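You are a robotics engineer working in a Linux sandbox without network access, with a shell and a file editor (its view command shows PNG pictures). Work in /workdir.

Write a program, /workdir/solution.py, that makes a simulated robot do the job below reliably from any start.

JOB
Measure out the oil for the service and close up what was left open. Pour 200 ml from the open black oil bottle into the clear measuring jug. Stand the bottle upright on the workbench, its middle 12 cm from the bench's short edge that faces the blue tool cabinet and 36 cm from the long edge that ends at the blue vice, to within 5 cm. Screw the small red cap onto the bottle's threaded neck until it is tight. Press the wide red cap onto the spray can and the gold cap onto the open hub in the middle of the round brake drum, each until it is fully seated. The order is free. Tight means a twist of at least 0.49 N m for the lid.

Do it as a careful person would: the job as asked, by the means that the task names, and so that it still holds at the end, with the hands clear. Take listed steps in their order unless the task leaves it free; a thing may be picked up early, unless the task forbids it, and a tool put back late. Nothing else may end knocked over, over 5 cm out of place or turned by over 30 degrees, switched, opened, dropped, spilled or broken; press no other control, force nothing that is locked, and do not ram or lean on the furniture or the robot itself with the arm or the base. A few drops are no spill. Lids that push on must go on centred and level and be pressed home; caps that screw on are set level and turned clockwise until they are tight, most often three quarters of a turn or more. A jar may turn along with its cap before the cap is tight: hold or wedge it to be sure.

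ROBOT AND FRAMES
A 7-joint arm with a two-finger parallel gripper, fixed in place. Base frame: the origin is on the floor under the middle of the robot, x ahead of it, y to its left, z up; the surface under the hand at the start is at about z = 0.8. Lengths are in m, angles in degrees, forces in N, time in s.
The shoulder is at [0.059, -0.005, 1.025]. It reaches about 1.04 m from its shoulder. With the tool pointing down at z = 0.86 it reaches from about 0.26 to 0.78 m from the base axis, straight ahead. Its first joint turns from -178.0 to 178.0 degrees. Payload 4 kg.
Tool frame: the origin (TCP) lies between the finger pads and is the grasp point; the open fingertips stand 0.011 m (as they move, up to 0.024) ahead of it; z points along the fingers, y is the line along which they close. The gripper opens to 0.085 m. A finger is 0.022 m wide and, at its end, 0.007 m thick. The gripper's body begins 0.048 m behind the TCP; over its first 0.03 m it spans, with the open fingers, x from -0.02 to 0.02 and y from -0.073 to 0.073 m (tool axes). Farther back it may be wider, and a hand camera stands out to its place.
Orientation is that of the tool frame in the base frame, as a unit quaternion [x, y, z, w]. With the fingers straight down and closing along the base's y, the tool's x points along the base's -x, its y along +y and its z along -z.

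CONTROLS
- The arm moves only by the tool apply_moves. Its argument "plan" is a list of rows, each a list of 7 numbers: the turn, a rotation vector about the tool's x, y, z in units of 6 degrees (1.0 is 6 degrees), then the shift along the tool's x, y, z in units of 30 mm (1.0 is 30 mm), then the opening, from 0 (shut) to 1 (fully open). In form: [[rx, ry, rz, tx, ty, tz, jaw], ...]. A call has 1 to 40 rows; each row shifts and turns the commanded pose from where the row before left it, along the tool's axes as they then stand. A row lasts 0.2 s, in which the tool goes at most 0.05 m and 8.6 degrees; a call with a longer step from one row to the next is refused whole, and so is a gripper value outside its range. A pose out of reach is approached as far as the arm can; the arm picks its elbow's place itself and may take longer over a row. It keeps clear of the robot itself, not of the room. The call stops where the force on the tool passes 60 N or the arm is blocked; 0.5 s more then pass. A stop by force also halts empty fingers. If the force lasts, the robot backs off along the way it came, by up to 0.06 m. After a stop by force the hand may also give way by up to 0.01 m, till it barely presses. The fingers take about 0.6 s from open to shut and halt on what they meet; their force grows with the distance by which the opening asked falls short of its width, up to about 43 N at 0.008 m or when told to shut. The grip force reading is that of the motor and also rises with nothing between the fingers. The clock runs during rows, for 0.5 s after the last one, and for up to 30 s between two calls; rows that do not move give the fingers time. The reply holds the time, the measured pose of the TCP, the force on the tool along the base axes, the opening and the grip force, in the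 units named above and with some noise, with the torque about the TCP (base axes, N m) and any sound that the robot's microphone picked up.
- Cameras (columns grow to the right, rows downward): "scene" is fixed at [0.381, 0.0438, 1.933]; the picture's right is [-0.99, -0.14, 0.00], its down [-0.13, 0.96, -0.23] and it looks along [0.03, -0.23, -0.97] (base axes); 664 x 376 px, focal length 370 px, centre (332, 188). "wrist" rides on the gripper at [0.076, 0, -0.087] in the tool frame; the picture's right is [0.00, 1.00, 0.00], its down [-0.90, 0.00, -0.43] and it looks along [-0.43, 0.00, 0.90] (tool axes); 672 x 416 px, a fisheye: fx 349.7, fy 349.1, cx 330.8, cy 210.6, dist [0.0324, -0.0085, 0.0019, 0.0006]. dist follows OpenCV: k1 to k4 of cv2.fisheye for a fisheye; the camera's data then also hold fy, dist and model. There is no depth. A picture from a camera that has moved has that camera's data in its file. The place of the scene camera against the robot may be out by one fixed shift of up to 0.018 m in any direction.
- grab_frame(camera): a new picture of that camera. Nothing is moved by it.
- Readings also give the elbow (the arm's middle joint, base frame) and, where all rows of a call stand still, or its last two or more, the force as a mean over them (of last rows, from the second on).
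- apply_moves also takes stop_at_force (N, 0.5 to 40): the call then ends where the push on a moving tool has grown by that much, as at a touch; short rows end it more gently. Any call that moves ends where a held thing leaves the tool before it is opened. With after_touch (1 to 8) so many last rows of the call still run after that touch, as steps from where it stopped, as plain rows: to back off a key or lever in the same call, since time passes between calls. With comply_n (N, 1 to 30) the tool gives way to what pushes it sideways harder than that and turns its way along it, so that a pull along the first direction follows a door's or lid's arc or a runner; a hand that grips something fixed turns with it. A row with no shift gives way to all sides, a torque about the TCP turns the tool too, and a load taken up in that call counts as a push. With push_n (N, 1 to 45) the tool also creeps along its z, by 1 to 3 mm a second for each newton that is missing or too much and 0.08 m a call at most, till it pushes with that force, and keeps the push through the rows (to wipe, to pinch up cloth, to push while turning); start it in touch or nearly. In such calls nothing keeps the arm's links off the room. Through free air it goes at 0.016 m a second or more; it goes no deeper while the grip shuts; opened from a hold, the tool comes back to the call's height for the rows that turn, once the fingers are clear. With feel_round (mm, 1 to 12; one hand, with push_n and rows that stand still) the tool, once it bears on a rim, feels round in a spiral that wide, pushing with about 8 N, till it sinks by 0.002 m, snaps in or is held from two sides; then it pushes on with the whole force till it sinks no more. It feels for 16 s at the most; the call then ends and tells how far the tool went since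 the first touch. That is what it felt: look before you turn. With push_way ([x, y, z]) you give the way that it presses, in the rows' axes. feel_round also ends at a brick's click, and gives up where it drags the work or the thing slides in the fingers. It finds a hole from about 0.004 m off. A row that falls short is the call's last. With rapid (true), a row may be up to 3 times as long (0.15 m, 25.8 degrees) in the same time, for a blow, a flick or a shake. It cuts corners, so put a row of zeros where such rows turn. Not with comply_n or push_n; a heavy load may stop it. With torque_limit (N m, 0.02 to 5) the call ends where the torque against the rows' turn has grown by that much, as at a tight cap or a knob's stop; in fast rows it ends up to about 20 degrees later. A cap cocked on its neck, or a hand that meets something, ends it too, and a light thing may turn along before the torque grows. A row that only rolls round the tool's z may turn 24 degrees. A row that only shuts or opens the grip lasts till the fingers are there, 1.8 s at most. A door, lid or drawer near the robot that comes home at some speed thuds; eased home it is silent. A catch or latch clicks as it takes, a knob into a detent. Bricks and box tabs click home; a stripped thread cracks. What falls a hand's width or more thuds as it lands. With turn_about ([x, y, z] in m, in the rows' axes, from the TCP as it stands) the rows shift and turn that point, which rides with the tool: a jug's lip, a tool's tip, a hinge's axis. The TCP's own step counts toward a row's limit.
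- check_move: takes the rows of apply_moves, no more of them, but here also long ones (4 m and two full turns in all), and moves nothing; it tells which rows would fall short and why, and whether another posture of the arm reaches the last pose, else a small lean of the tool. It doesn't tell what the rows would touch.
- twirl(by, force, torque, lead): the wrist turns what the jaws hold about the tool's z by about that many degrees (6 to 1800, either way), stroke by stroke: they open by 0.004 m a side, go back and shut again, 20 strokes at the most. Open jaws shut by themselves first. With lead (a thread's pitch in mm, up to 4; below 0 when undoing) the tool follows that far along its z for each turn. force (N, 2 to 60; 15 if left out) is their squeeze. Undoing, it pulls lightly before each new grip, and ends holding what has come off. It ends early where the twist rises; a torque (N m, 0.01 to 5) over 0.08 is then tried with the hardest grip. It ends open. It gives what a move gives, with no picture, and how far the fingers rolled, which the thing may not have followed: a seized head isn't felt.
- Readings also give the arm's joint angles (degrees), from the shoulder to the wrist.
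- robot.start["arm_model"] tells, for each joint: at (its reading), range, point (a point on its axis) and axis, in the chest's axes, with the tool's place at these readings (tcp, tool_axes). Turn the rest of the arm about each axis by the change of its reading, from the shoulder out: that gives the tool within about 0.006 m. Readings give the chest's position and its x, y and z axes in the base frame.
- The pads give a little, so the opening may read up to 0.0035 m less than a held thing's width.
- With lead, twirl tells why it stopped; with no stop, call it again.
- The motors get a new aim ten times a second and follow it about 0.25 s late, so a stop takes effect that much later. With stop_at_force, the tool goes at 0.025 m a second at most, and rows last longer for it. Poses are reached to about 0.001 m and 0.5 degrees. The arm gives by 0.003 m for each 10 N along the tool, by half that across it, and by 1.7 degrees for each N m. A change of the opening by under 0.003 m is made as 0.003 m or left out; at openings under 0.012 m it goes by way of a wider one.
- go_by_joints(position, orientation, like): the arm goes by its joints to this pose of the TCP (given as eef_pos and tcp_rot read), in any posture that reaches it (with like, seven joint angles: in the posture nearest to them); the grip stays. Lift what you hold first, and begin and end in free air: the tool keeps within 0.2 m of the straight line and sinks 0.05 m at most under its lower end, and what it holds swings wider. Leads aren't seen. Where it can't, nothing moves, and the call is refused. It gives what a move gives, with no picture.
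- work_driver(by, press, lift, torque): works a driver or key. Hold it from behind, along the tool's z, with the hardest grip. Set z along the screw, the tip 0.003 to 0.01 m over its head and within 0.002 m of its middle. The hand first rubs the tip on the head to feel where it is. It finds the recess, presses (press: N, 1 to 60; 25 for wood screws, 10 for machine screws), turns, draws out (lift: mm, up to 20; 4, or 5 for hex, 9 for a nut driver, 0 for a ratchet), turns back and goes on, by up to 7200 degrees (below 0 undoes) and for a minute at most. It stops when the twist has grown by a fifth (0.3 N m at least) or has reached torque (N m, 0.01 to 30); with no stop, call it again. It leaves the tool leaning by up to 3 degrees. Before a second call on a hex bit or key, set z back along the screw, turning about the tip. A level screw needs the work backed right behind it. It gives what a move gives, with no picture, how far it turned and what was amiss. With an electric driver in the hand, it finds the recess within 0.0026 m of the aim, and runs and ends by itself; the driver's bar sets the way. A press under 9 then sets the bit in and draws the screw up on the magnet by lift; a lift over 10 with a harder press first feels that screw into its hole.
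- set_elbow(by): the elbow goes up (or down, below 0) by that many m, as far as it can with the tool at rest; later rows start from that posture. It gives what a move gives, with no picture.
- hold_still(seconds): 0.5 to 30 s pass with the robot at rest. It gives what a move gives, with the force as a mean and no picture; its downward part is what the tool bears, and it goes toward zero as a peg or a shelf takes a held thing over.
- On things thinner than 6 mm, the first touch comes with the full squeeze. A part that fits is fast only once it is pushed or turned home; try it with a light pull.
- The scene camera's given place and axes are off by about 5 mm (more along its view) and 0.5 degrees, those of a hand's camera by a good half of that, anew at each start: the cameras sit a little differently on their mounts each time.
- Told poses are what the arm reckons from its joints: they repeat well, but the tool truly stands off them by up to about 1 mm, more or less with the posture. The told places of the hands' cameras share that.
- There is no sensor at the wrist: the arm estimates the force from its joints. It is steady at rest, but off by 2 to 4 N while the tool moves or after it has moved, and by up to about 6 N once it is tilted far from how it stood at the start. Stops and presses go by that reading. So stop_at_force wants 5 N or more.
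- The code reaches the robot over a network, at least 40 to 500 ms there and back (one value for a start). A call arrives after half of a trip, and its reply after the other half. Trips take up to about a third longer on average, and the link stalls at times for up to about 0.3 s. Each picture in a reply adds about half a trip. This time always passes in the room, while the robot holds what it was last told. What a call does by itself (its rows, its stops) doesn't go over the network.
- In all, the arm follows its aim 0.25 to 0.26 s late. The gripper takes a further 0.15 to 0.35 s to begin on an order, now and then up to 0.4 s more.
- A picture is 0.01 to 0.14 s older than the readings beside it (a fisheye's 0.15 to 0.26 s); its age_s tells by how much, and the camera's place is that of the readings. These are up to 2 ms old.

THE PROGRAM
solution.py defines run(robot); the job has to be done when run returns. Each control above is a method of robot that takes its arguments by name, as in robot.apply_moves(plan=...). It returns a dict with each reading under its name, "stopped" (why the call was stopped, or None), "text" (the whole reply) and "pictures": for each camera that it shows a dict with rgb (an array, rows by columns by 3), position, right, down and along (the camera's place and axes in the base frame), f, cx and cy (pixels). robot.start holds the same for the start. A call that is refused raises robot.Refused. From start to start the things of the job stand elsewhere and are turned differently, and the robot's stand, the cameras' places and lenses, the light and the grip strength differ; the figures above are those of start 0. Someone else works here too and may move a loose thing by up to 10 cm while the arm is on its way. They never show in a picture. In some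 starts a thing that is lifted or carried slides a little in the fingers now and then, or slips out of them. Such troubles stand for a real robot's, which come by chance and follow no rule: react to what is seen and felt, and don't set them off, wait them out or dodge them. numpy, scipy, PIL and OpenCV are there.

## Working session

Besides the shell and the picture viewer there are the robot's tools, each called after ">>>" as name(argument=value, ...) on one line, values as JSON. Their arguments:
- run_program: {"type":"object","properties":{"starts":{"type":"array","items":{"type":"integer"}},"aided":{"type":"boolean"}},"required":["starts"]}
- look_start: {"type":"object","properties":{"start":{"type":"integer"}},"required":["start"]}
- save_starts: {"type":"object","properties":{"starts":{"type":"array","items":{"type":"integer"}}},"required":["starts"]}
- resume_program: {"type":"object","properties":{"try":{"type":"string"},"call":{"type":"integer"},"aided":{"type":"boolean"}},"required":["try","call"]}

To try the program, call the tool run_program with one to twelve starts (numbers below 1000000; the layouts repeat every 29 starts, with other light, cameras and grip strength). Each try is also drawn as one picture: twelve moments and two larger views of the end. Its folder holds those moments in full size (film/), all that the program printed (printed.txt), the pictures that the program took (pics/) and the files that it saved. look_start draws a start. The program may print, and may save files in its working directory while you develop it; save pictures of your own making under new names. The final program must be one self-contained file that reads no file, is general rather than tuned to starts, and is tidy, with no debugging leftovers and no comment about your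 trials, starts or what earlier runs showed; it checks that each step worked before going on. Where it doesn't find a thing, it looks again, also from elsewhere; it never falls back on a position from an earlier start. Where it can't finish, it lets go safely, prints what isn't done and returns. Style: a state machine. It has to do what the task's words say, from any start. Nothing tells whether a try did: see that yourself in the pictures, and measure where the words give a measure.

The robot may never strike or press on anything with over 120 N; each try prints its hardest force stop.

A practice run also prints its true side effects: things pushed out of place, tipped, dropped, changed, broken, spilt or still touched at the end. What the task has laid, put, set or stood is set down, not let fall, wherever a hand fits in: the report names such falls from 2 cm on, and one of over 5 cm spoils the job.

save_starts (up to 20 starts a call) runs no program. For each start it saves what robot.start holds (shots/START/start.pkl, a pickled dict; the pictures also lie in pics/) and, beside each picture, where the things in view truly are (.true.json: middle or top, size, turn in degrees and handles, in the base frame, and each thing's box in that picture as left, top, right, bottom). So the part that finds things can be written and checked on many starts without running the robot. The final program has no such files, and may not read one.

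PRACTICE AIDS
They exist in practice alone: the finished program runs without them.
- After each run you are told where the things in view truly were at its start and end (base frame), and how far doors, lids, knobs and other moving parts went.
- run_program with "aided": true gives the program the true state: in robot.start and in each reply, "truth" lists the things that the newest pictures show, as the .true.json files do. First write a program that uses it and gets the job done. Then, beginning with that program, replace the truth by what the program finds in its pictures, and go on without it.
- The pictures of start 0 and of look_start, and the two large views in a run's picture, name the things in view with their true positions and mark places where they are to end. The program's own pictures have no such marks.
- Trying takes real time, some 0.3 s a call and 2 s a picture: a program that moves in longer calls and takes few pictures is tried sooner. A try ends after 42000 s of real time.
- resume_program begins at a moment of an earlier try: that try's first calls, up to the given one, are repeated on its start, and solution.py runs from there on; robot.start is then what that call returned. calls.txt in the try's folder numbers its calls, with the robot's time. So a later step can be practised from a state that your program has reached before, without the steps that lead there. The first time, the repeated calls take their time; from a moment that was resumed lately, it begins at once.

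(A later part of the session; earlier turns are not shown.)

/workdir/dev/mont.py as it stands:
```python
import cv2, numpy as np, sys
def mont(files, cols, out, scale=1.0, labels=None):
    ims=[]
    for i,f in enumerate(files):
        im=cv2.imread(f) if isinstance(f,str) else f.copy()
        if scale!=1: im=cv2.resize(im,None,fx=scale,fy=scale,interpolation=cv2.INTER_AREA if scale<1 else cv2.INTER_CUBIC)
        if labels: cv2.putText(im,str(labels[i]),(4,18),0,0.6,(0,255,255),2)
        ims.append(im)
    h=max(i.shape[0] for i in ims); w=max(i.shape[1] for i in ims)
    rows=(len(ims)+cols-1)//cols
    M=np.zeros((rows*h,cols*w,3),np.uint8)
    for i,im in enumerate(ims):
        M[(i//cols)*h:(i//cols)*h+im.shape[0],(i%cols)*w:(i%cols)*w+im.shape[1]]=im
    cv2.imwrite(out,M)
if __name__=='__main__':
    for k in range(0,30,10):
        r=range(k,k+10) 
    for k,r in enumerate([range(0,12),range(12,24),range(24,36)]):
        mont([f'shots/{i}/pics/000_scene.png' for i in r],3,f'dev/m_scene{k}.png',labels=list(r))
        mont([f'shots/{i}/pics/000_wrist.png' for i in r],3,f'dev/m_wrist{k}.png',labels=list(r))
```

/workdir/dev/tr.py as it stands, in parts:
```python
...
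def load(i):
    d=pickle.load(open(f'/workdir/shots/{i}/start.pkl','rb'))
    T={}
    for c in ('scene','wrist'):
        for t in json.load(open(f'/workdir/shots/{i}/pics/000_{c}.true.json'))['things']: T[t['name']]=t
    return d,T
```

View /workdir/dev/m_wrist0.png

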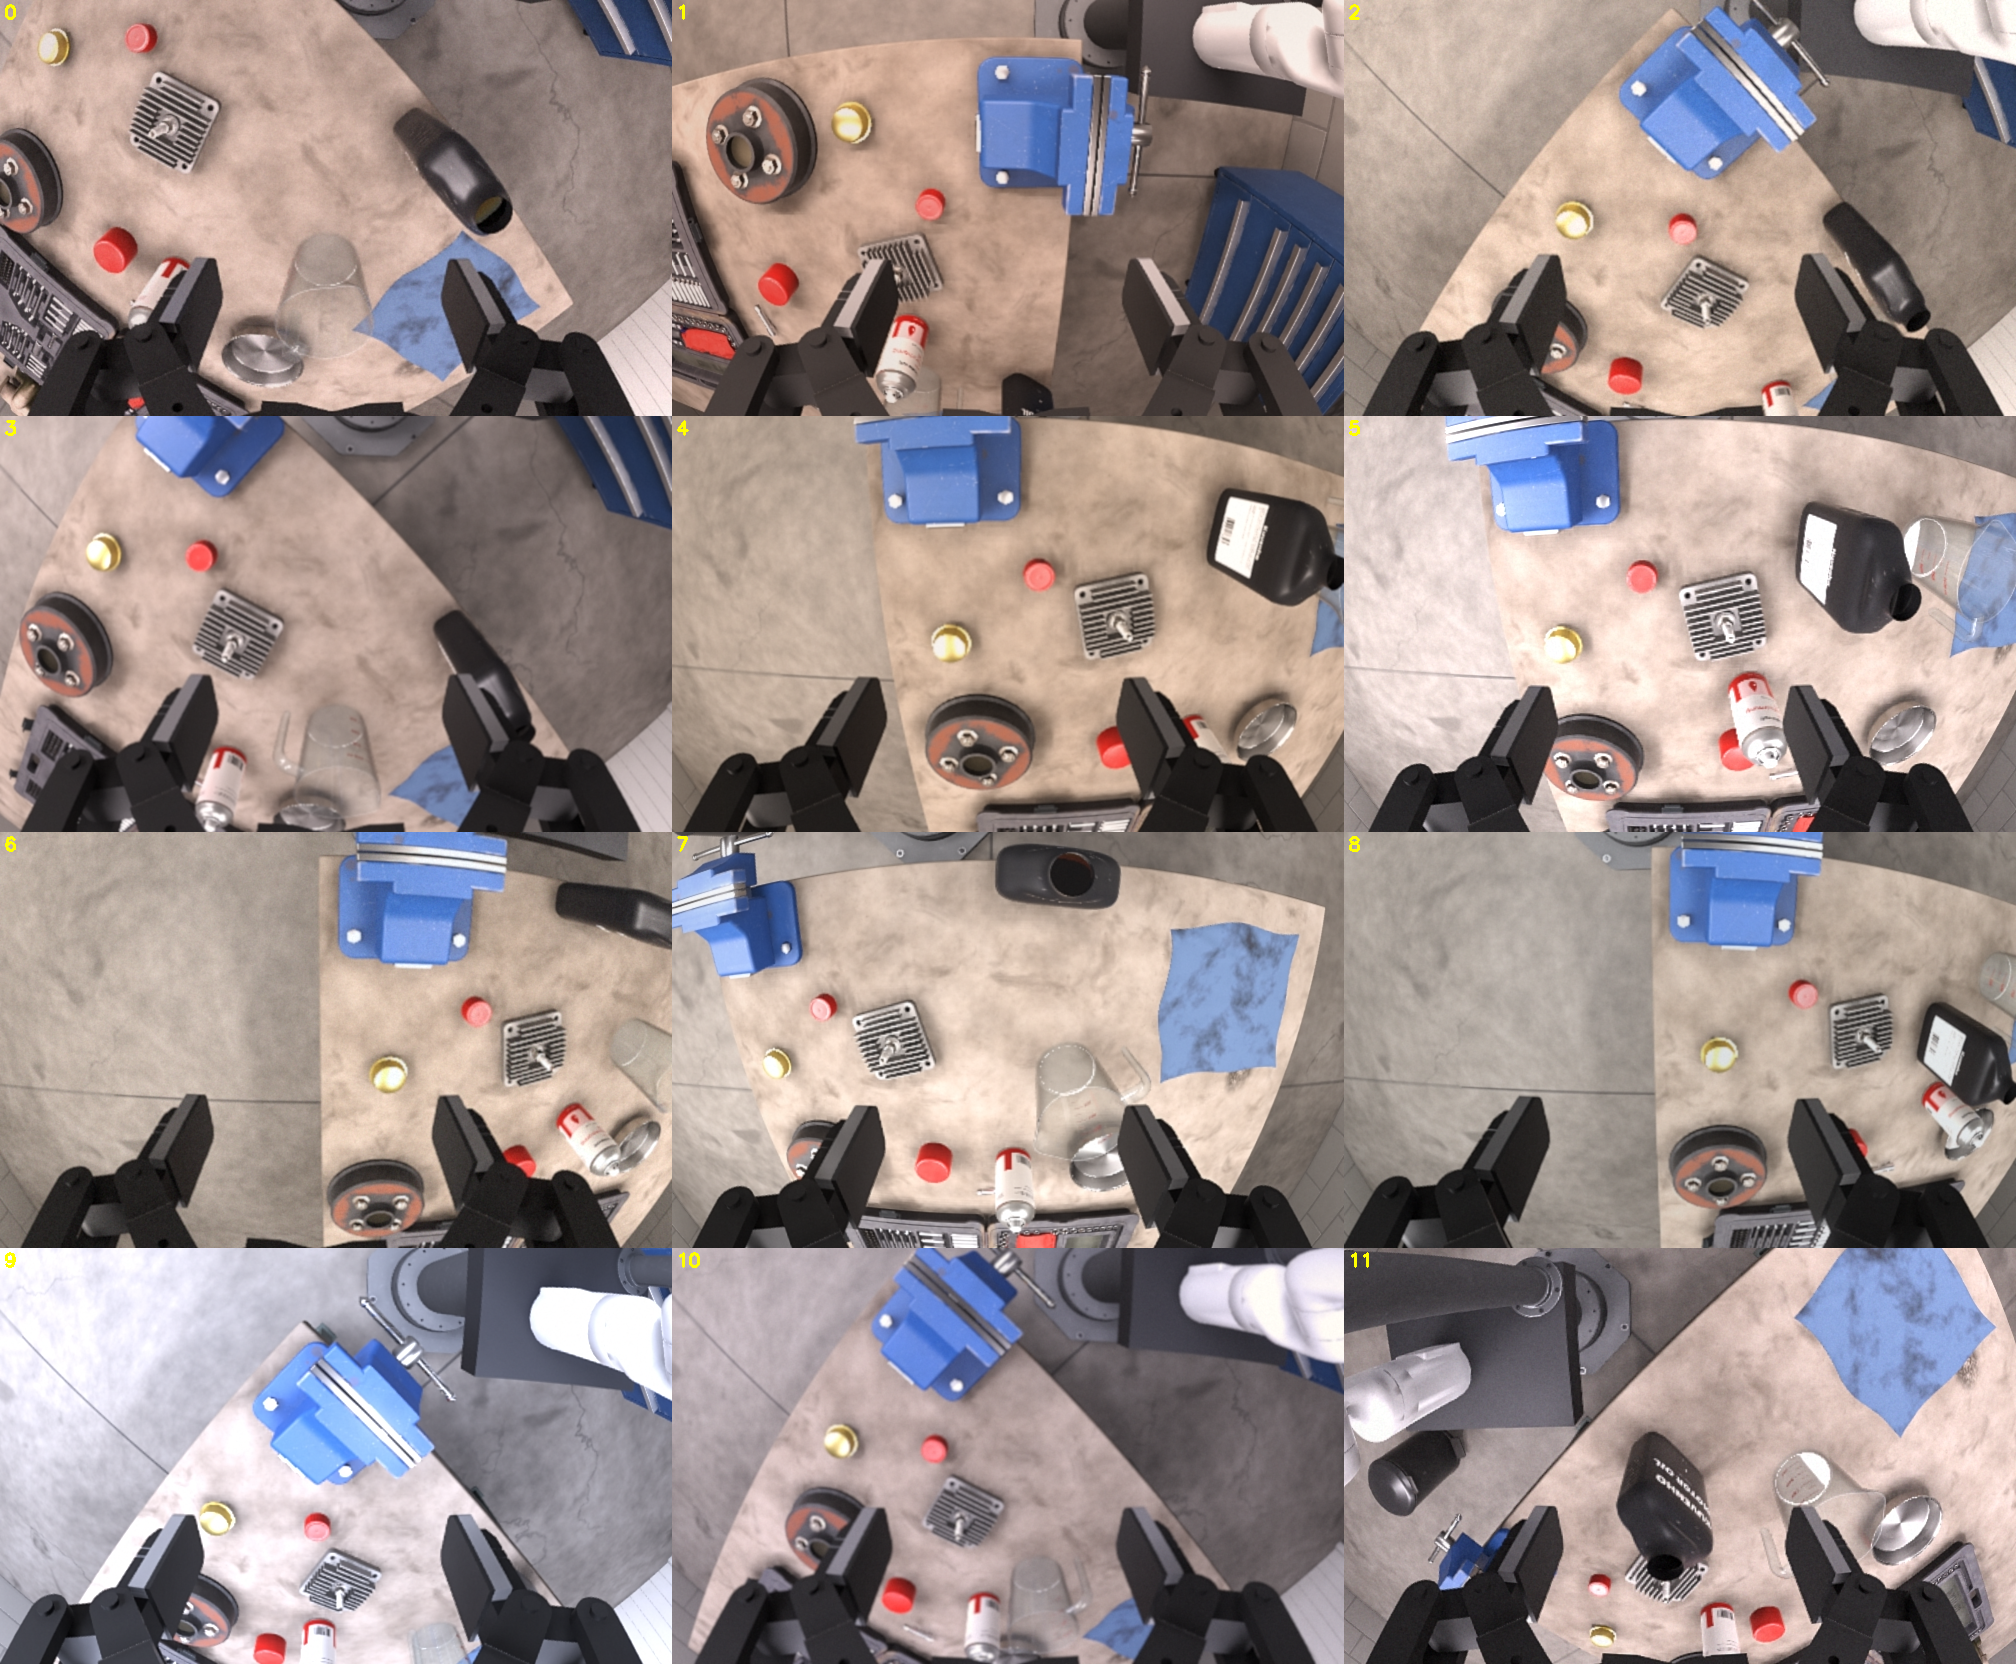

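```bash
cd /workdir && cat > dev/base0.py <<'E'
import numpy as np, cv2, pickle, os, time
from scipy.spatial.transform import Rotation as Rot
def unit(v):
    v=np.asarray(v,float); return v/np.linalg.norm(v)
def frame(z,x):
    z=unit(z); x=np.asarray(x,float); x=unit(x-z*(x@z)); return np.stack([x,np.cross(z,x),z],1)
def down(yaw):
    a=np.radians(yaw); return frame([0,0,-1],[-np.cos(a),-np.sin(a),0])
CAM_P=np.array([0.076,0,-0.087]); CAM_A=unit([-0.43,0,0.9])
class A:
    def __init__(s,robot):
        s.r=robot; s.last=robot.start; s.jaw=1.0; s.n=0; s.log=[]
    @property
    def p(s): return np.array(s.last['eef_pos'])
    @property
    def R(s): return Rot.from_quat(s.last['tcp_rot']).as_matrix()
    def show(s,tag=''):
        l=s.last; print(tag,'t',l['time'],'p',l['eef_pos'],'F',l['force'],'T',l['torque'],'w',l['gripper_width'],'g',l['grasp_force'],'q',l['joint angles'],'stop',l['stopped'], [k for k in l if k not in s.r.start and k!='pictures'])
    def rows(s,poses,jaw=None):
        p,R=s.p,s.R; out=[]
        for p2,R2 in poses:
            out.append([*(Rot.from_matrix(R.T@R2).as_rotvec(degrees=True)/6),*(R.T@(p2-p)/0.03),s.jaw if jaw is None else jaw]); p,R=p2,R2
        return [[float(x) for x in r] for r in out]
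    def line(s,p,R,step=0.04,turn=7):
        p0,R0=s.p,s.R; rv=Rot.from_matrix(R0.T@R).as_rotvec()
        n=max(1,int(np.ceil(max(np.linalg.norm(p-p0)/step,np.degrees(np.linalg.norm(rv))/turn))))
        return [(p0+(p-p0)*k/n,R0@Rot.from_rotvec(rv*k/n).as_matrix()) for k in range(1,n+1)]
    def follow(s,poses,**kw):
        for i in range(0,len(poses),40):
            s.last=s.r.apply_moves(plan=s.rows(poses[i:i+40]),**kw)
            if s.last['stopped']: break
        return s.last
    def move(s,p,R=None,step=0.04,turn=7,**kw):
        p=np.asarray(p,float); R=s.R if R is None else R
        s.follow(s.line(p,R,step,turn),**kw)
        e=np.linalg.norm(s.p-p); a=np.degrees(Rot.from_matrix(s.R.T@R).magnitude())
        if e>0.002 or a>0.7 or s.last['stopped']: print('  move err',np.round(s.p-p,4),round(a,2),s.last['stopped'])
        return s.last
    def joints(s,p,R,like=None):
        kw={} if like is None else {'like':[float(x) for x in like]}
        s.last=s.r.go_by_joints(position=[float(x) for x in p],orientation=[float(x) for x in Rot.from_matrix(R).as_quat()],**kw); return s.last
    def grip(s,jaw):
        s.jaw=jaw; s.last=s.r.apply_moves(plan=[[0,0,0,0,0,0,jaw]]); return s.last
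    def hold(s,t):
        s.last=s.r.hold_still(seconds=t); return s.last
    def snap(s,name,cam='wrist'):
        r=s.r.grab_frame(camera=cam); pic=r['pictures'][cam]
        pickle.dump({'pic':pic,'p':s.p,'R':s.R,'truth':r.get('truth'),'q':s.last['joint angles']},open(f'{name}.pkl','wb'))
        return r
def look_pose(target,dist,az,el):
    "camera looks at target along azimuth az, el degrees below the horizon; camera above the tool"
    a,e=np.radians(az),np.radians(el)
    d=np.array([np.cos(a)*np.cos(e),np.sin(a)*np.cos(e),-np.sin(e)])
    e2=e-np.arctan2(0.43,0.9)
    z=np.array([np.cos(a)*np.cos(e2),np.sin(a)*np.cos(e2),-np.sin(e2)])
    x=np.array([np.cos(a)*np.sin(e2),np.sin(a)*np.sin(e2),np.cos(e2)])
    R=frame(z,x); return np.asarray(target)-d*dist-R@CAM_P,R
E
cat > dev/exp1.py <<'E'
def run(robot):
    print(os.getcwd(), os.listdir('.'), os.path.exists('/workdir/dev'))
    a=A(robot); print(robot.start.get('truth'))
    t=time.time()
    a.move([0.35,0.0,1.2],down(0)); print(a.last['text']); print(list(a.last), list(a.last['pictures']), time.time()-t)
    r=a.snap('first'); print(r['text'], list(r))
    O=np.array([0.55,0.33]); 
    W=lambda x,y,z: np.array([O[0]-x,O[1]-y,z])
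    T={'lid':W(.12,.32,.822),'gold':W(.02,.44,.83),'drum':W(-.17,.41,.868),'red':W(-.18,.17,.845),'can':W(-.16,.02,.961),'jug':W(.19,-.11,.945),'bottle':W(.20,.05,1.023)}
    for n,c in T.items():
        a.move([a.p[0],a.p[1],1.15])
        p=c+[0.03,0,0.04]
        a.move([p[0],p[1],1.15],down(0)); a.move(p); a.hold(0.5); a.show(n); a.snap(n+'_top')
        a.move(p+[-0.02,0,0.05]); a.hold(0.5); a.snap(n+'_top2')
    a.move([0.35,0.2,1.25]); 
    print(robot.check_move(plan=[[0,0,0,-10,0,0,1],[0,0,0,-10,0,0,1],[0,0,0,-10,0,0,1]])['text'])
    a.snap('scene','scene')
E
cat dev/base0.py dev/exp1.py > solution.py
```

```text
(no output)
```

>>> run_program(starts=[4], aided=true)

```text
start 4: the program ran to its end; ended at 60 s after 61 calls; force stops 0; side effects: none; picture: runs/004_start4/film.png
truly, at the start (base frame, m): motor oil bottle middle [0.354, 0.281, 0.911], turned 173.0 degrees; measuring jug middle [0.357, 0.444, 0.872], turned 167.0 degrees; workbench top top [0.55, 0.33, 0.8], turned 180.0 degrees; penetrating oil can middle [0.715, 0.306, 0.881], turned 126.0 degrees; brake drum middle [0.718, -0.076, 0.834], turned 61.0 degrees; vice jaw middle [0.24, -0.1, 0.87], slid to -0.0 (shut 0.0, open 0.08); lid middle [0.43, 0.01, 0.811], turned 180.0 degrees; spark plug middle [0.49, 0.12, 0.843], turned -166.0 degrees; grease cap middle [0.53, -0.11, 0.815], turned 180.0 degrees; vice screw bar middle [0.165, -0.1, 0.846], turned to -0.0 degrees (shut 0.0, open 200.0); mower cylinder head middle [0.49, 0.12, 0.818], turned -166.0 degrees; wheel nut middle [0.67, -0.09, 0.856], turned 61.0 degrees; wheel nut middle [0.704, -0.028, 0.856], turned 61.0 degrees
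truly, at the end (base frame, m): motor oil bottle middle [0.354, 0.281, 0.911], turned 173.0 degrees; measuring jug middle [0.357, 0.444, 0.872], turned 167.0 degrees; workbench top top [0.55, 0.33, 0.8], turned 180.0 degrees; penetrating oil can middle [0.715, 0.306, 0.881], turned 126.0 degrees; brake drum middle [0.718, -0.076, 0.834], turned 61.0 degrees; spark plug middle [0.49, 0.12, 0.843], turned -166.0 degrees; mower cylinder head middle [0.49, 0.12, 0.818], turned -166.0 degrees
truly, parts that move: vice jaw slides from 0 (shut) to 80 (open) mm: -0 at the start, -0 to -0 on the way, -0 at the end; vice screw bar turns from 0 (shut) to 200 (open) degrees: -0 at the start, -0 to -0 on the way, -0 at the end; first side latch turns from 0 (shut) to 80 (open) degrees: 55 at the start, 55 to 55 on the way, 55 at the end; second front latch turns from 0 (shut) to 80 (open) degrees: 55 at the start, 55 to 55 on the way, 55 at the end
0, 0.0, 1.0]]
['stopped', 'text', 'time', 'eef_pos', 'tcp_rot', 'force', 'torque', 'gripper_width', 'grasp_force', 'joint angles', 'elbow', "joints allow a turn about the tool's z of", 'chest position', 'chest axes', 'truth', 'pictures'] [] 0.6497702598571777
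taken ['stopped', 'text', 'taken', 'truth', 'pictures']
lid t 7.1 p [0.4596, 0.0098, 0.8625] F [1.1, -0.7, -0.3] T [0.27, -0.11, 0.13] w 0.0851 g 0.0 q [-133.7, -55.0, -95.5, 109.5, -57.8, 74.6, -123.1] stop None ['mean force']
gold t 16.6 p [0.561, -0.1093, 0.8704] F [1.2, 1.1, -1.6] T [-0.19, -0.03, 0.2] w 0.0851 g 0.1 q [-157.5, -60.0, -101.8, 86.0, -58.7, 81.8, -122.0] stop None ['mean force']
  move err [-0.1447 -0.0202 -0.0008] 0.38 None
  move err [-0.0162 -0.0006  0.0279] 0.73 None
drum t 26.0 p [0.7337, -0.0806, 0.9361] F [-0.5, 0.0, -1.9] T [0.14, -0.46, 0.19] w 0.0851 g 0.0 q [-175.4, -72.2, -82.3, 27.6, -88.3, 109.1, -155.1] stop None ['mean force']
  move err [-0.0008  0.0009 -0.0051] 0.0 None
  move err [-0.0012  0.0003 -0.1892] 0.32 None
  move err [-0.0275 -0.1932 -0.1541] 0.81 None
  move err [-0.009  -0.0526  0.0295] 0.47 None
red t 33.2 p [0.751, 0.1073, 0.9145] F [-0.1, -0.1, -2.3] T [0.23, -0.08, 0.07] w 0.0851 g 0.0 q [-163.1, -72.9, -89.3, 19.8, -84.3, 105.3, -175.9] stop None ['mean force']
  move err [ 0.0077 -0.0401 -0.0158] 0.65 None
  move err [-1.900e-03 -2.000e-04 -2.208e-01] 0.11 None
  move err [ 0.0048 -0.187  -0.2157] 2.12 None
  move err [ 0.0033 -0.1808 -0.0648] 0.11 None
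can t 39.4 p [0.7433, 0.1292, 0.9361] F [0.1, -0.4, -0.5] T [0.22, -0.17, 0.08] w 0.0851 g 0.1 q [-160.0, -71.1, -88.7, 22.1, -83.6, 106.0, -175.8] stop None ['mean force']
  move err [ 0.0204 -0.173  -0.1104] 0.79 None
  move err [-0.0011  0.0011 -0.1988] 0.93 None
  move err [ 0.1741 -0.1515 -0.0976] 1.65 None
  move err [ 0.1149 -0.1027  0.0449] 0.41 None
jug t 48.5 p [0.505, 0.3373, 1.0297] F [1.5, -0.2, -1.6] T [0.12, 0.06, 0.09] w 0.0851 g 0.0 q [-115.9, -65.7, -69.4, 59.9, -77.5, 117.5, -175.5] stop None ['mean force']
  move err [ 0.1261 -0.0971 -0.0052] 0.68 None
  move err [-0.0007 -0.0008 -0.1108] 0.36 None
bottle t 55.6 p [0.3803, 0.2792, 1.063] F [0.2, -0.9, 0.0] T [0.21, -0.19, 0.36] w 0.0851 g 0.0 q [-95.8, -51.4, -73.2, 83.0, -51.5, 107.5, -169.1] stop None ['mean force']
  move err [ 0.0035  0.0234 -0.0447] 0.58 None
would fall short: row 1, 2, 3 (row 1: joint 6, 7 at its end (1 is at the shoulder); short by 0.25 m and 0.0 degrees; no clear posture reaches the last pose from here)
```

```bash
cd /workdir && ls runs/004_start4 runs/004_start4/pics | head -70; cut -c1-600 runs/004_start4/printed.txt | head -24; head -20 runs/004_start4/calls.txt | cut -c1-250
```

```text
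runs/004_start4:
bottle_top.pkl
bottle_top2.pkl
calls.txt
can_top.pkl
can_top2.pkl
drum_top.pkl
drum_top2.pkl
film
film.png
first.pkl
gold_top.pkl
gold_top2.pkl
jug_top.pkl
jug_top2.pkl
lid_top.pkl
lid_top2.pkl
pics
printed.txt
red_top.pkl
red_top2.pkl
scene.pkl
solution.py

runs/004_start4/pics:
000_scene.json
000_scene.png
000_wrist.json
000_wrist.png
002_wrist.json
002_wrist.png
008_wrist.json
008_wrist.png
011_wrist.json
011_wrist.png
018_wrist.json
018_wrist.png
021_wrist.json
021_wrist.png
027_wrist.json
027_wrist.png
031_wrist.json
031_wrist.png
037_wrist.json
037_wrist.png
040_wrist.json
040_wrist.png
046_wrist.json
046_wrist.png
049_wrist.json
049_wrist.png
055_wrist.json
055_wrist.png
059_wrist.json
059_wrist.png
065_wrist.json
065_wrist.png
068_wrist.json
068_wrist.png
071_scene.json
071_scene.png
/workdir/runs/004_start4 ['.link', 'solution.py', 'printed.txt', 'pics'] True
[{'name': 'motor oil bottle', 'centre': [0.354, 0.281, 0.911], 'size': [0.117, 0.058, 0.223], 'yaw': 173.0, 'tilt': 0, 'foot_top_z': [0.8, 1.023]}, {'name': 'measuring jug', 'centre': [0.357, 0.444, 0.872], 'size': [0.173, 0.12, 0.145], 'yaw': 167.0, 'tilt': 0, 'foot_top_z': [0.8, 0.945], 'handles': [[0.278, 0.461, 0.88]]}, {'name': 'workbench top', 'top': [0.55, 0.33, 0.8], 'size': [0.58, 0.52], 'yaw': 180.0}, {'name': 'penetrating oil can', 'centre': [0.715, 0.306, 0.881], 'size': [0.066, 0.066, 0.162], 'yaw': 126.0, 'tilt': 0, 'foot_top_z': [0.8, 0.961]}, {'name': 'brake drum', 'centre': [0
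time: 1.0
eef_pos: [0.3499, 0.0003, 1.2004]
tcp_rot: [0.001, 1.0, -0.002, 0.002]
force: [1.0, -1.0, -1.5]
torque: [0.32, -0.18, 0.09]
gripper_width: 0.0851
grasp_force: 0.1
joint angles: [-112.6, -28.8, -61.5, 79.3, -27.4, 112.5, -137.1]
elbow: [0.1319, 0.195, 1.391]
joints allow a turn about the tool's z of: [40.0, -350.0]
chest position: [-0.0, 0.0, 1.0248]
chest axes: [[1.0, 0.0, 0.0], [0.0, 1.0, 0.0], [0.0, 0.0, 1.0]]
['stopped', 'text', 'time', 'eef_pos', 'tcp_rot', 'force', 'torque', 'gripper_width', 'grasp_force', 'joint angles', 'elbow', "joints allow a turn about the tool's z of", 'chest position', 'chest axes', 'truth', 'pictures'] [] 0.6497702598571777
taken ['stopped', 'text', 'taken', 'truth', 'pictures']
lid t 7.1 p [0.4596, 0.0098, 0.8625] F [1.1, -0.7, -0.3] T [0.27, -0.11, 0.13] w 0.0851 g 0.0 q [-133.7, -55.0, -95.5, 109.5, -57.8, 74.6, -123.1] stop None ['mean force']
gold t 16.6 p [0.561, -0.1093, 0.8704] F [1.2, 1.1, -1.6] T [-0.19, -0.03, 0.2] w 0.0851 g 0.1 q [-157.5, -60.0, -101.8, 86.0, -58.7, 81.8, -122.0] stop None ['mean force']
  move err [-0.1447 -0.0202 -0.0008] 0.38 None
  move err [-0.0162 -0.0006  0.0279] 0.73 None
drum t 26.0 p [0.7337, -0.0806, 0.9361] F [-0.5, 0.0, -1.9] T [0.14, -0.46, 0.19] w 0.0851 g 0.0 q [-175.4, -72.2, -82.3, 27.6, -88.3, 109.1, -155.1] stop None ['mean force']
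  move err [-0.0008  0.0009 -0.0051] 0.0 None
  move err [-0.0012  0.0003 -0.1892] 0.32 None
  move err [-0.0275 -0.1932 -0.1541] 0.81 None
1 1.0 s apply_moves
2 1.1 s grab_frame
3 2.2 s apply_moves
4 3.6 s apply_moves
5 6.0 s apply_moves
6 7.1 s hold_still
7 7.2 s grab_frame
8 8.3 s apply_moves
9 9.5 s hold_still
10 9.6 s grab_frame
11 11.5 s apply_moves
12 13.3 s apply_moves
13 15.5 s apply_moves
14 16.6 s hold_still
15 16.7 s grab_frame
16 17.8 s apply_moves
17 19.0 s hold_still
18 19.1 s grab_frame
19 21.1 s apply_moves
20 22.3 s apply_moves
```

View /workdir/runs/004_start4/film.png

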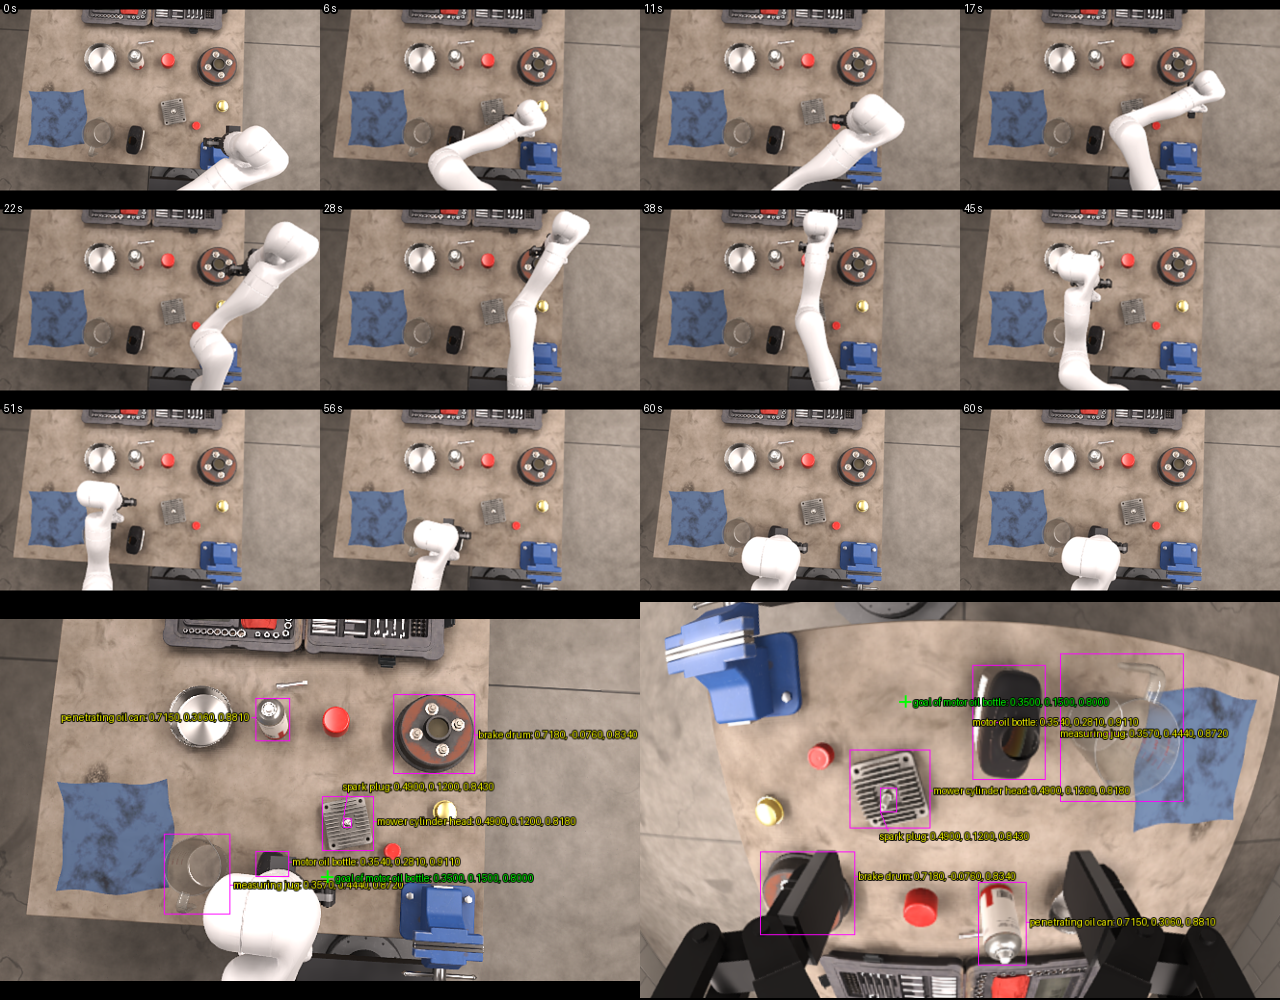

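```bash
cd /workdir && python3 - <<'E'
import sys; sys.path.insert(0,'dev')
from mont import mont
mont([f'runs/004_start4/pics/{n:03d}_wrist.png' for n in (8,18,27,37,55,65)],2,'dev/v.png')
E
```

```text
(no output)
```

View /workdir/dev/v.png

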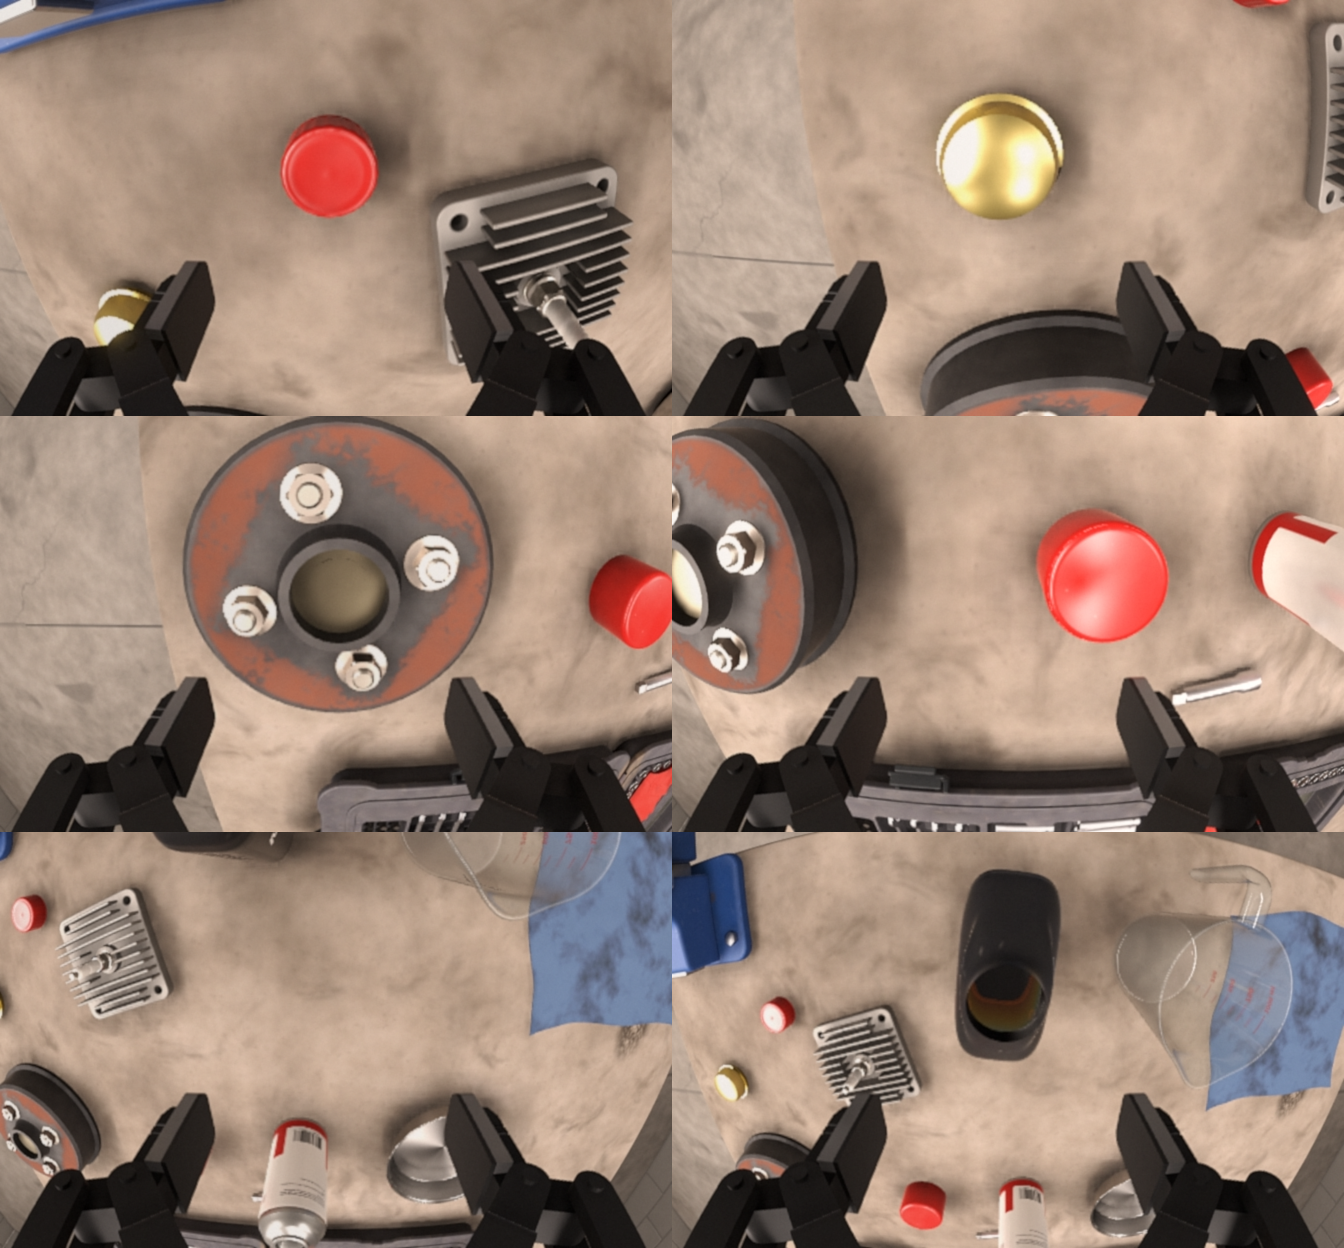

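```bash
cd /workdir && cat > dev/kin0.py <<'E'
class Kin:
    def __init__(s,start):
        m=start['arm_model']; C=np.array(start['chest axes']).T; o=np.array(start['chest position'])
        s.q0=np.radians(m['at']); s.lim=np.radians(m['range'])
        s.pt=np.array(m['point'])@C.T+o; s.ax=np.array(m['axis'])@C.T; s.ax/=np.linalg.norm(s.ax,axis=1)[:,None]
        s.tcp=C@np.array(m['tcp'])+o; s.R0=Rot.from_matrix(C@np.array(m['tool_axes']).T).as_matrix()
        s.K=np.array([[[0,-a[2],a[1]],[a[2],0,-a[0]],[-a[1],a[0],0]] for a in s.ax]); s.K2=s.K@s.K
    def fk(s,q):
        q=np.atleast_2d(q); n=len(q); R=np.tile(np.eye(3),(n,1,1)); t=np.zeros((n,3)); pts=np.empty((n,7,3)); axs=np.empty((n,7,3))
        d=q-s.q0; sn,cs=np.sin(d),1-np.cos(d)
        for i in range(7):
            pts[:,i]=R@s.pt[i]+t; axs[:,i]=R@s.ax[i]
            R=R@(np.eye(3)+sn[:,i,None,None]*s.K[i]+cs[:,i,None,None]*s.K2[i])
            t=pts[:,i]-R@s.pt[i]
        return R@s.tcp+t,R@s.R0,pts,axs
    def ik(s,p,R,q,iters=60,pull=0.3):
        q=np.array(np.atleast_2d(q),float); lo,hi=s.lim[:,0]+0.05,s.lim[:,1]-0.05
        for k in range(iters):
            fp,fR,pts,axs=s.fk(q)
            e=np.concatenate([p-fp,0.3*Rot.from_matrix(R@fR.transpose(0,2,1)).as_rotvec()],1)
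            J=np.concatenate([np.cross(axs,fp[:,None]-pts),0.3*axs],2).transpose(0,2,1)
            Ji=J.transpose(0,2,1)@np.linalg.inv(J@J.transpose(0,2,1)+(2e-4+0.05*(e*e).sum(1))[:,None,None]*np.eye(6))
            dq=(Ji@e[...,None])[...,0]
            if k<iters-8:
                g=-pull*q*np.array([0,0,1,0,0.1,0,0.1])
                dq+=g-(Ji@(J@g[...,None]))[...,0]
            dq/=np.maximum(1,np.abs(dq).max(1)/0.4)[:,None]
            q=np.clip(q+dq,lo,hi)
        return q,np.linalg.norm(e,axis=1)
    def solve(s,p,R):
        az=np.arctan2(p[1],p[0]-0.06)
        seeds=np.array([[az+d,0.5,0,1.6,r5,b6,r7] for d in (0,0.7,-0.7) for r5,b6 in ((0,1),(0,-0.8),(1.3,1),(-1.3,1)) for r7 in (0,2,-2)])
        q,e=s.ik(p,R,seeds)
        ok=e<1e-3
        if not ok.any(): return None
        q=q[ok]; c=(q[:,2]**2+0.2*q[:,4]**2+0.2*q[:,6]**2)
        return np.degrees(q[np.argmin(c)])
E
cat > dev/exp2.py <<'E'
def run(robot):
    a=A(robot); K=Kin(robot.start)
    def go(p,R,tag=''):
        p=np.array(p,float); q=K.solve(p,R); print(tag,'plan',None if q is None else np.round(q,1))
        if q is None: return False
        try: a.joints(p,R,q)
        except robot.Refused as e: print('refused',e); return False
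        fp=K.fk(np.radians(a.last['joint angles']))[0][0]
        a.hold(0.5); a.show('  at'); print('  err',np.round(a.p-p,4),'fk',np.round(fp-a.p,4)); return True
    c=robot.start['pictures']['scene']; P=c['position']+c['along']*0.5
    go([0.45,0.1,1.3],frame([1,0,0],[0,0,1]),'mid')
    go(P+[0.12,0,0],frame([1,0,0],[0,1,0]),'show side'); a.snap('hand_side','scene')
    go(P+[0.12,0,0],frame([1,0,0],[0,0,1]),'show top'); a.snap('hand_top','scene')
    a.grip(0.0); a.snap('hand_shut','scene'); a.snap('shut'); a.grip(1)
    O=np.array([0.55,0.33]); 
    W=lambda x,y,z: np.array([O[0]-x,O[1]-y,z])
    B=np.array([.354,.281,0.93]); J=np.array([.357,.444,0.87]); C=np.array([.715,.306,0.92]); D=np.array([.718,-.076,0.86]); G=np.array([.53,-.11,.815]); L=np.array([.43,.01,.811])
    go([0.40,0.0,1.2],frame([1,1,-1],[0,0,1]),'via')
    if go(*look_pose(B+[0,0,0.02],0.27,83,27),'bottle wide'): a.snap('bottle_wide')
    go([0.40,0.1,1.2],frame([1,1,-1],[0,0,1]),'via')
    if go(*look_pose(C+[0,0,0.02],0.17,45,35),'can'): a.snap('can_side')
    if go(*look_pose(C+[0,0,0.03],0.15,30,70),'can'): a.snap('can_obl')
    go([0.55,0.0,1.15],frame([1,0,-1],[0,0,1]),'via')
    if go(*look_pose(D,0.17,-10,70),'drum'): a.snap('drum_obl')
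    if go(*look_pose(D,0.2,-10,38),'drum'): a.snap('drum_side')
    go([0.45,0.0,1.15],frame([1,0,-1],[0,0,1]),'via')
    if go(*look_pose(G,0.17,-30,60),'gold'): a.snap('gold_obl')
    go([0.35,0.1,1.25],frame([1,0,-1],[0,0,1]),'via')
    go([0.3,0.45,1.2],frame([1,0,-0.3],[0,0,1]),'via')
    go([0.2,0.45,1.15],frame([1,0,-0.3],[0,0,1]),'via')
    if go(*look_pose(J,0.24,-5,28),'jug'): a.snap('jug_side')
    if go(*look_pose(B+[0,0,0.02],0.24,-7,27),'bottle narrow'): a.snap('bottle_narrow')
E
cat dev/base0.py dev/kin0.py dev/exp2.py > solution.py
```

```text
(no output)
```

>>> run_program(starts=[4])

```text
start 4: the program ran to its end; ended at 107 s after 42 calls; force stops 0; side effects: none; picture: runs/005_start4/film.png
truly, at the start (base frame, m): motor oil bottle middle [0.354, 0.281, 0.911], turned 173.0 degrees; measuring jug middle [0.357, 0.444, 0.872], turned 167.0 degrees; workbench top top [0.55, 0.33, 0.8], turned 180.0 degrees; penetrating oil can middle [0.715, 0.306, 0.881], turned 126.0 degrees; brake drum middle [0.718, -0.076, 0.834], turned 61.0 degrees; vice jaw middle [0.24, -0.1, 0.87], slid to -0.0 (shut 0.0, open 0.08); lid middle [0.43, 0.01, 0.811], turned 180.0 degrees; spark plug middle [0.49, 0.12, 0.843], turned -166.0 degrees; grease cap middle [0.53, -0.11, 0.815], turned 180.0 degrees; vice screw bar middle [0.165, -0.1, 0.846], turned to -0.0 degrees (shut 0.0, open 200.0); mower cylinder head middle [0.49, 0.12, 0.818], turned -166.0 degrees; wheel nut middle [0.67, -0.09, 0.856], turned 61.0 degrees; wheel nut middle [0.704, -0.028, 0.856], turned 61.0 degrees
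truly, at the end (base frame, m): motor oil bottle middle [0.354, 0.281, 0.911], turned 173.0 degrees; measuring jug middle [0.357, 0.444, 0.872], turned 167.0 degrees; workbench top top [0.55, 0.33, 0.8], turned 180.0 degrees; penetrating oil can middle [0.718, 0.304, 0.881], turned 131.0 degrees; brake drum middle [0.718, -0.076, 0.834], turned 61.0 degrees; shop rag middle [0.428, 0.666, 0.801], its own corners [[0.55, 0.822, 0.802], [0.291, 0.793, 0.802], [0.314, 0.529, 0.801], [0.572, 0.557, 0.803]], 100% lying open; spark plug middle [0.49, 0.12, 0.843], turned -166.0 degrees; mower cylinder head middle [0.49, 0.12, 0.818], turned -166.0 degrees
truly, parts that move: vice jaw slides from 0 (shut) to 80 (open) mm: -0 at the start, -0 to -0 on the way, -0 at the end; vice screw bar turns from 0 (shut) to 200 (open) degrees: -0 at the start, -0 to -0 on the way, -0 at the end; first side latch turns from 0 (shut) to 80 (open) degrees: 55 at the start, 55 to 55 on the way, 55 at the end; second front latch turns from 0 (shut) to 80 (open) degrees: 55 at the start, 55 to 55 on the way, 55 at the end
[-0.2, -3.4, -1.3] T [0.47, -0.22, 0.68] w 0.0851 g 0.1 q [4.5, 48.5, -2.1, 116.5, 42.1, -67.9, -8.9] stop None ['mean force']
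  err [-0.0002  0.0001 -0.    ] fk [ 0.0002 -0.0004  0.    ]
can plan [ 14.8  31.3 -10.9  97.3  -2.4   6.6  10.5]
  at t 67.7 p [0.6784, 0.2851, 0.9759] F [0.8, -0.6, -3.4] T [0.63, -0.28, 0.3] w 0.0851 g 0.1 q [14.6, 31.3, -11.0, 97.1, -2.2, 6.9, 10.4] stop None ['mean force']
  err [0.0002 0.0003 0.0001] fk [0.0002 0.0002 0.0004]
via plan [ -0.2  -4.6   0.  108.5  -0.4  31.1   0.5]
  at t 71.5 p [0.55, -0.0, 1.1502] F [0.7, -2.2, -2.2] T [0.58, -0.26, 0.41] w 0.0851 g 0.1 q [2.6, -4.7, 2.6, 108.7, 0.4, 31.0, -0.2] stop None ['mean force']
  err [ 0.     -0.      0.0002] fk [-0.001  -0.0008 -0.0002]
drum plan [ -0.8  31.4   4.9 115.2  -8.3 -12.    2.8]
  at t 75.6 p [0.6697, -0.0674, 0.9048] F [-0.6, -1.7, -0.1] T [0.48, -0.21, 0.58] w 0.0851 g 0.0 q [-0.5, 31.4, 5.3, 115.0, -8.4, -11.5, 2.7] stop None ['mean force']
  err [0.0002 0.     0.0002] fk [ 0.0001 -0.0002 -0.0001]
drum plan [ -2.1  55.6  -0.3 138.1  -7.8 -91.2  -1.7]
  at t 81.8 p [0.6308, -0.0604, 0.8899] F [0.4, -4.0, -1.9] T [0.57, -0.52, 0.77] w 0.0851 g 0.1 q [-1.4, 55.3, 0.6, 138.0, -8.0, -90.4, -2.6] stop None ['mean force']
  err [ 0.0005  0.0001 -0.0002] fk [-0.0006 -0.0002 -0.0002]
via plan [-2.00e-01 -1.93e+01  1.00e-01  1.19e+02 -3.00e-01  3.53e+01  6.00e-01]
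  at t 90.3 p [0.45, 0.0, 1.1499] F [-0.7, -1.8, -1.1] T [0.66, -0.23, 0.46] w 0.0851 g 0.0 q [0.1, -19.3, 0.6, 119.1, -0.7, 35.1, 1.0] stop None ['mean force']
  err [ 0.      0.     -0.0001] fk [ 0.0001 -0.0004  0.    ]
gold plan None
via plan [  3.5 -29.6 -18.1 103.4   7.9  63.  -23.6]
  at t 93.6 p [0.3498, 0.1, 1.25] F [0.4, -2.7, -2.8] T [0.6, -0.35, 0.5] w 0.0851 g 0.0 q [3.1, -29.7, -18.0, 103.4, 7.4, 63.0, -23.1] stop None ['mean force']
  err [-0.0002  0.      0.    ] fk [ 0.0002  0.0007 -0.0002]
via plan [-78.5 -96.2  -6.1  90.  -80.7 101.9  -7.4]
refused it found no way there; nothing moved
via plan [ -68.  -102.6   -4.    90.6  -72.4  107.   -13.2]
refused it found no way there; nothing moved
jug plan [ 102.4   64.8   -5.8   92.6 -107.5  -99.8   19.9]
  at t 106.3 p [0.2291, 0.4555, 0.903] F [0.0, -2.1, -4.3] T [0.35, -0.72, 0.63] w 0.0851 g 0.2 q [102.0, 64.6, -6.3, 92.7, -107.2, -99.9, 19.6] stop None ['mean force']
  err [-0.0001  0.0003 -0.    ] fk [-0.0001  0.0001 -0.0004]
bottle narrow plan [ 111.2   49.2   -2.1  122.7 -119.3  -93.9    6.3]
refused it found no way there; nothing moved
```

```bash
cd /workdir && cut -c1-260 runs/005_start4/printed.txt | head -22; cat > dev/pk.py <<'E'
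import pickle,cv2,numpy as np,sys
from mont import mont
def ld(run,n): return pickle.load(open(f'/workdir/runs/{run}/{n}.pkl','rb'))
def im(run,n): return np.ascontiguousarray(ld(run,n)['pic']['rgb'][...,::-1])
if __name__=='__main__':
    run=sys.argv[1]; cols=int(sys.argv[2]); ns=sys.argv[3:]
    mont([im(run,n) for n in ns],cols,'/workdir/dev/v.png',labels=ns)
E
python3 dev/pk.py 005_start4 2 hand_side hand_top bottle_wide can_side can_obl drum_obl drum_side jug_side
```

```text
mid plan [-25.1 -35.6 -33.2 133.1 -13.7 -11.6  -5.2]
refused it found no way there; nothing moved
show side plan [37.5 -6.2 -1.3 90.4 82.6 39.2  9.3]
  at t 12.9 p [0.5762, 0.1682, 1.4746] F [-0.4, -3.9, -4.5] T [0.36, -0.89, 0.8] w 0.0851 g 0.0 q [31.0, -6.3, -6.5, 90.5, 82.0, 37.8, 9.1] stop None ['mean force']
  err [ 0.0002 -0.0006 -0.0001] fk [ 0.0002 -0.0006  0.0001]
show top plan [ 36.9  -6.2  -1.9  90.4  82.5  39.1 -80.7]
  at t 19.6 p [0.5759, 0.1685, 1.4744] F [-0.2, -3.4, -4.0] T [0.39, -0.74, 0.78] w 0.0851 g 0.0 q [33.2, -6.3, -4.8, 90.2, 81.4, 38.4, -79.6] stop None ['mean force']
  err [-0.0001 -0.0003 -0.0003] fk [-0.0001 -0.0008  0.0002]
via plan [118.6 -76.7  11.2 110.8  62.2 101.4 -29.4]
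  at t 30.0 p [0.4001, -0.0, 1.1996] F [0.4, -2.5, -2.9] T [0.75, -0.41, 0.62] w 0.0851 g 0.1 q [79.6, -59.8, 40.2, 111.8, 31.7, 60.7, 7.2] stop None ['mean force']
  err [ 0.0001 -0.     -0.0004] fk [-0.0002  0.     -0.0001]
bottle wide plan [-36.9  46.1   0.6 134.8 120.3 -88.5   1. ]
  at t 39.6 p [0.3354, 0.1268, 0.9944] F [-1.1, 1.2, -4.5] T [1.09, -0.45, 0.13] w 0.0851 g 0.0 q [-37.5, 45.8, -0.4, 134.5, 120.5, -87.8, 0.1] stop None ['mean force']
  err [0.0004 0.0002 0.    ] fk [ 0.0002 -0.0007 -0.0001]
via plan [117.7 -65.8  22.4 117.1  62.9  83.  -38.6]
  at t 52.5 p [0.3998, 0.0996, 1.2005] F [0.1, -2.4, -3.1] T [0.87, -0.57, 0.47] w 0.0851 g 0.0 q [113.6, -64.3, 24.5, 117.1, 60.7, 78.5, -35.6] stop None ['mean force']
  err [-0.0002 -0.0004  0.0005] fk [ 0.0003 -0.     -0.    ]
can plan [  5.5  48.6  -0.9 116.7  41.4 -68.9  -9.3]
  at t 61.8 p [0.6682, 0.2595, 0.9482] F [-0.2, -3.4, -1.3] T [0.47, -0.22, 0.68] w 0.0851 g 0.1 q [4.5, 48.5, -2.1, 116.5, 42.1, -67.9, -8.9] stop None ['mean force']
  err [-0.0002  0.0001 -0.    ] fk [ 0.0002 -0.0004  0.    ]
can plan [ 14.8  31.3 -10.9  97.3  -2.4   6.6  10.5]
  at t 67.7 p [0.6784, 0.2851, 0.9759] F [0.8, -0.6, -3.4] T [0.63, -0.28, 0.3] w 0.0851 g 0.1 q [14.6, 31.3, -11.0, 97.1, -2.2, 6.9, 10.4] stop None ['mean force']
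```

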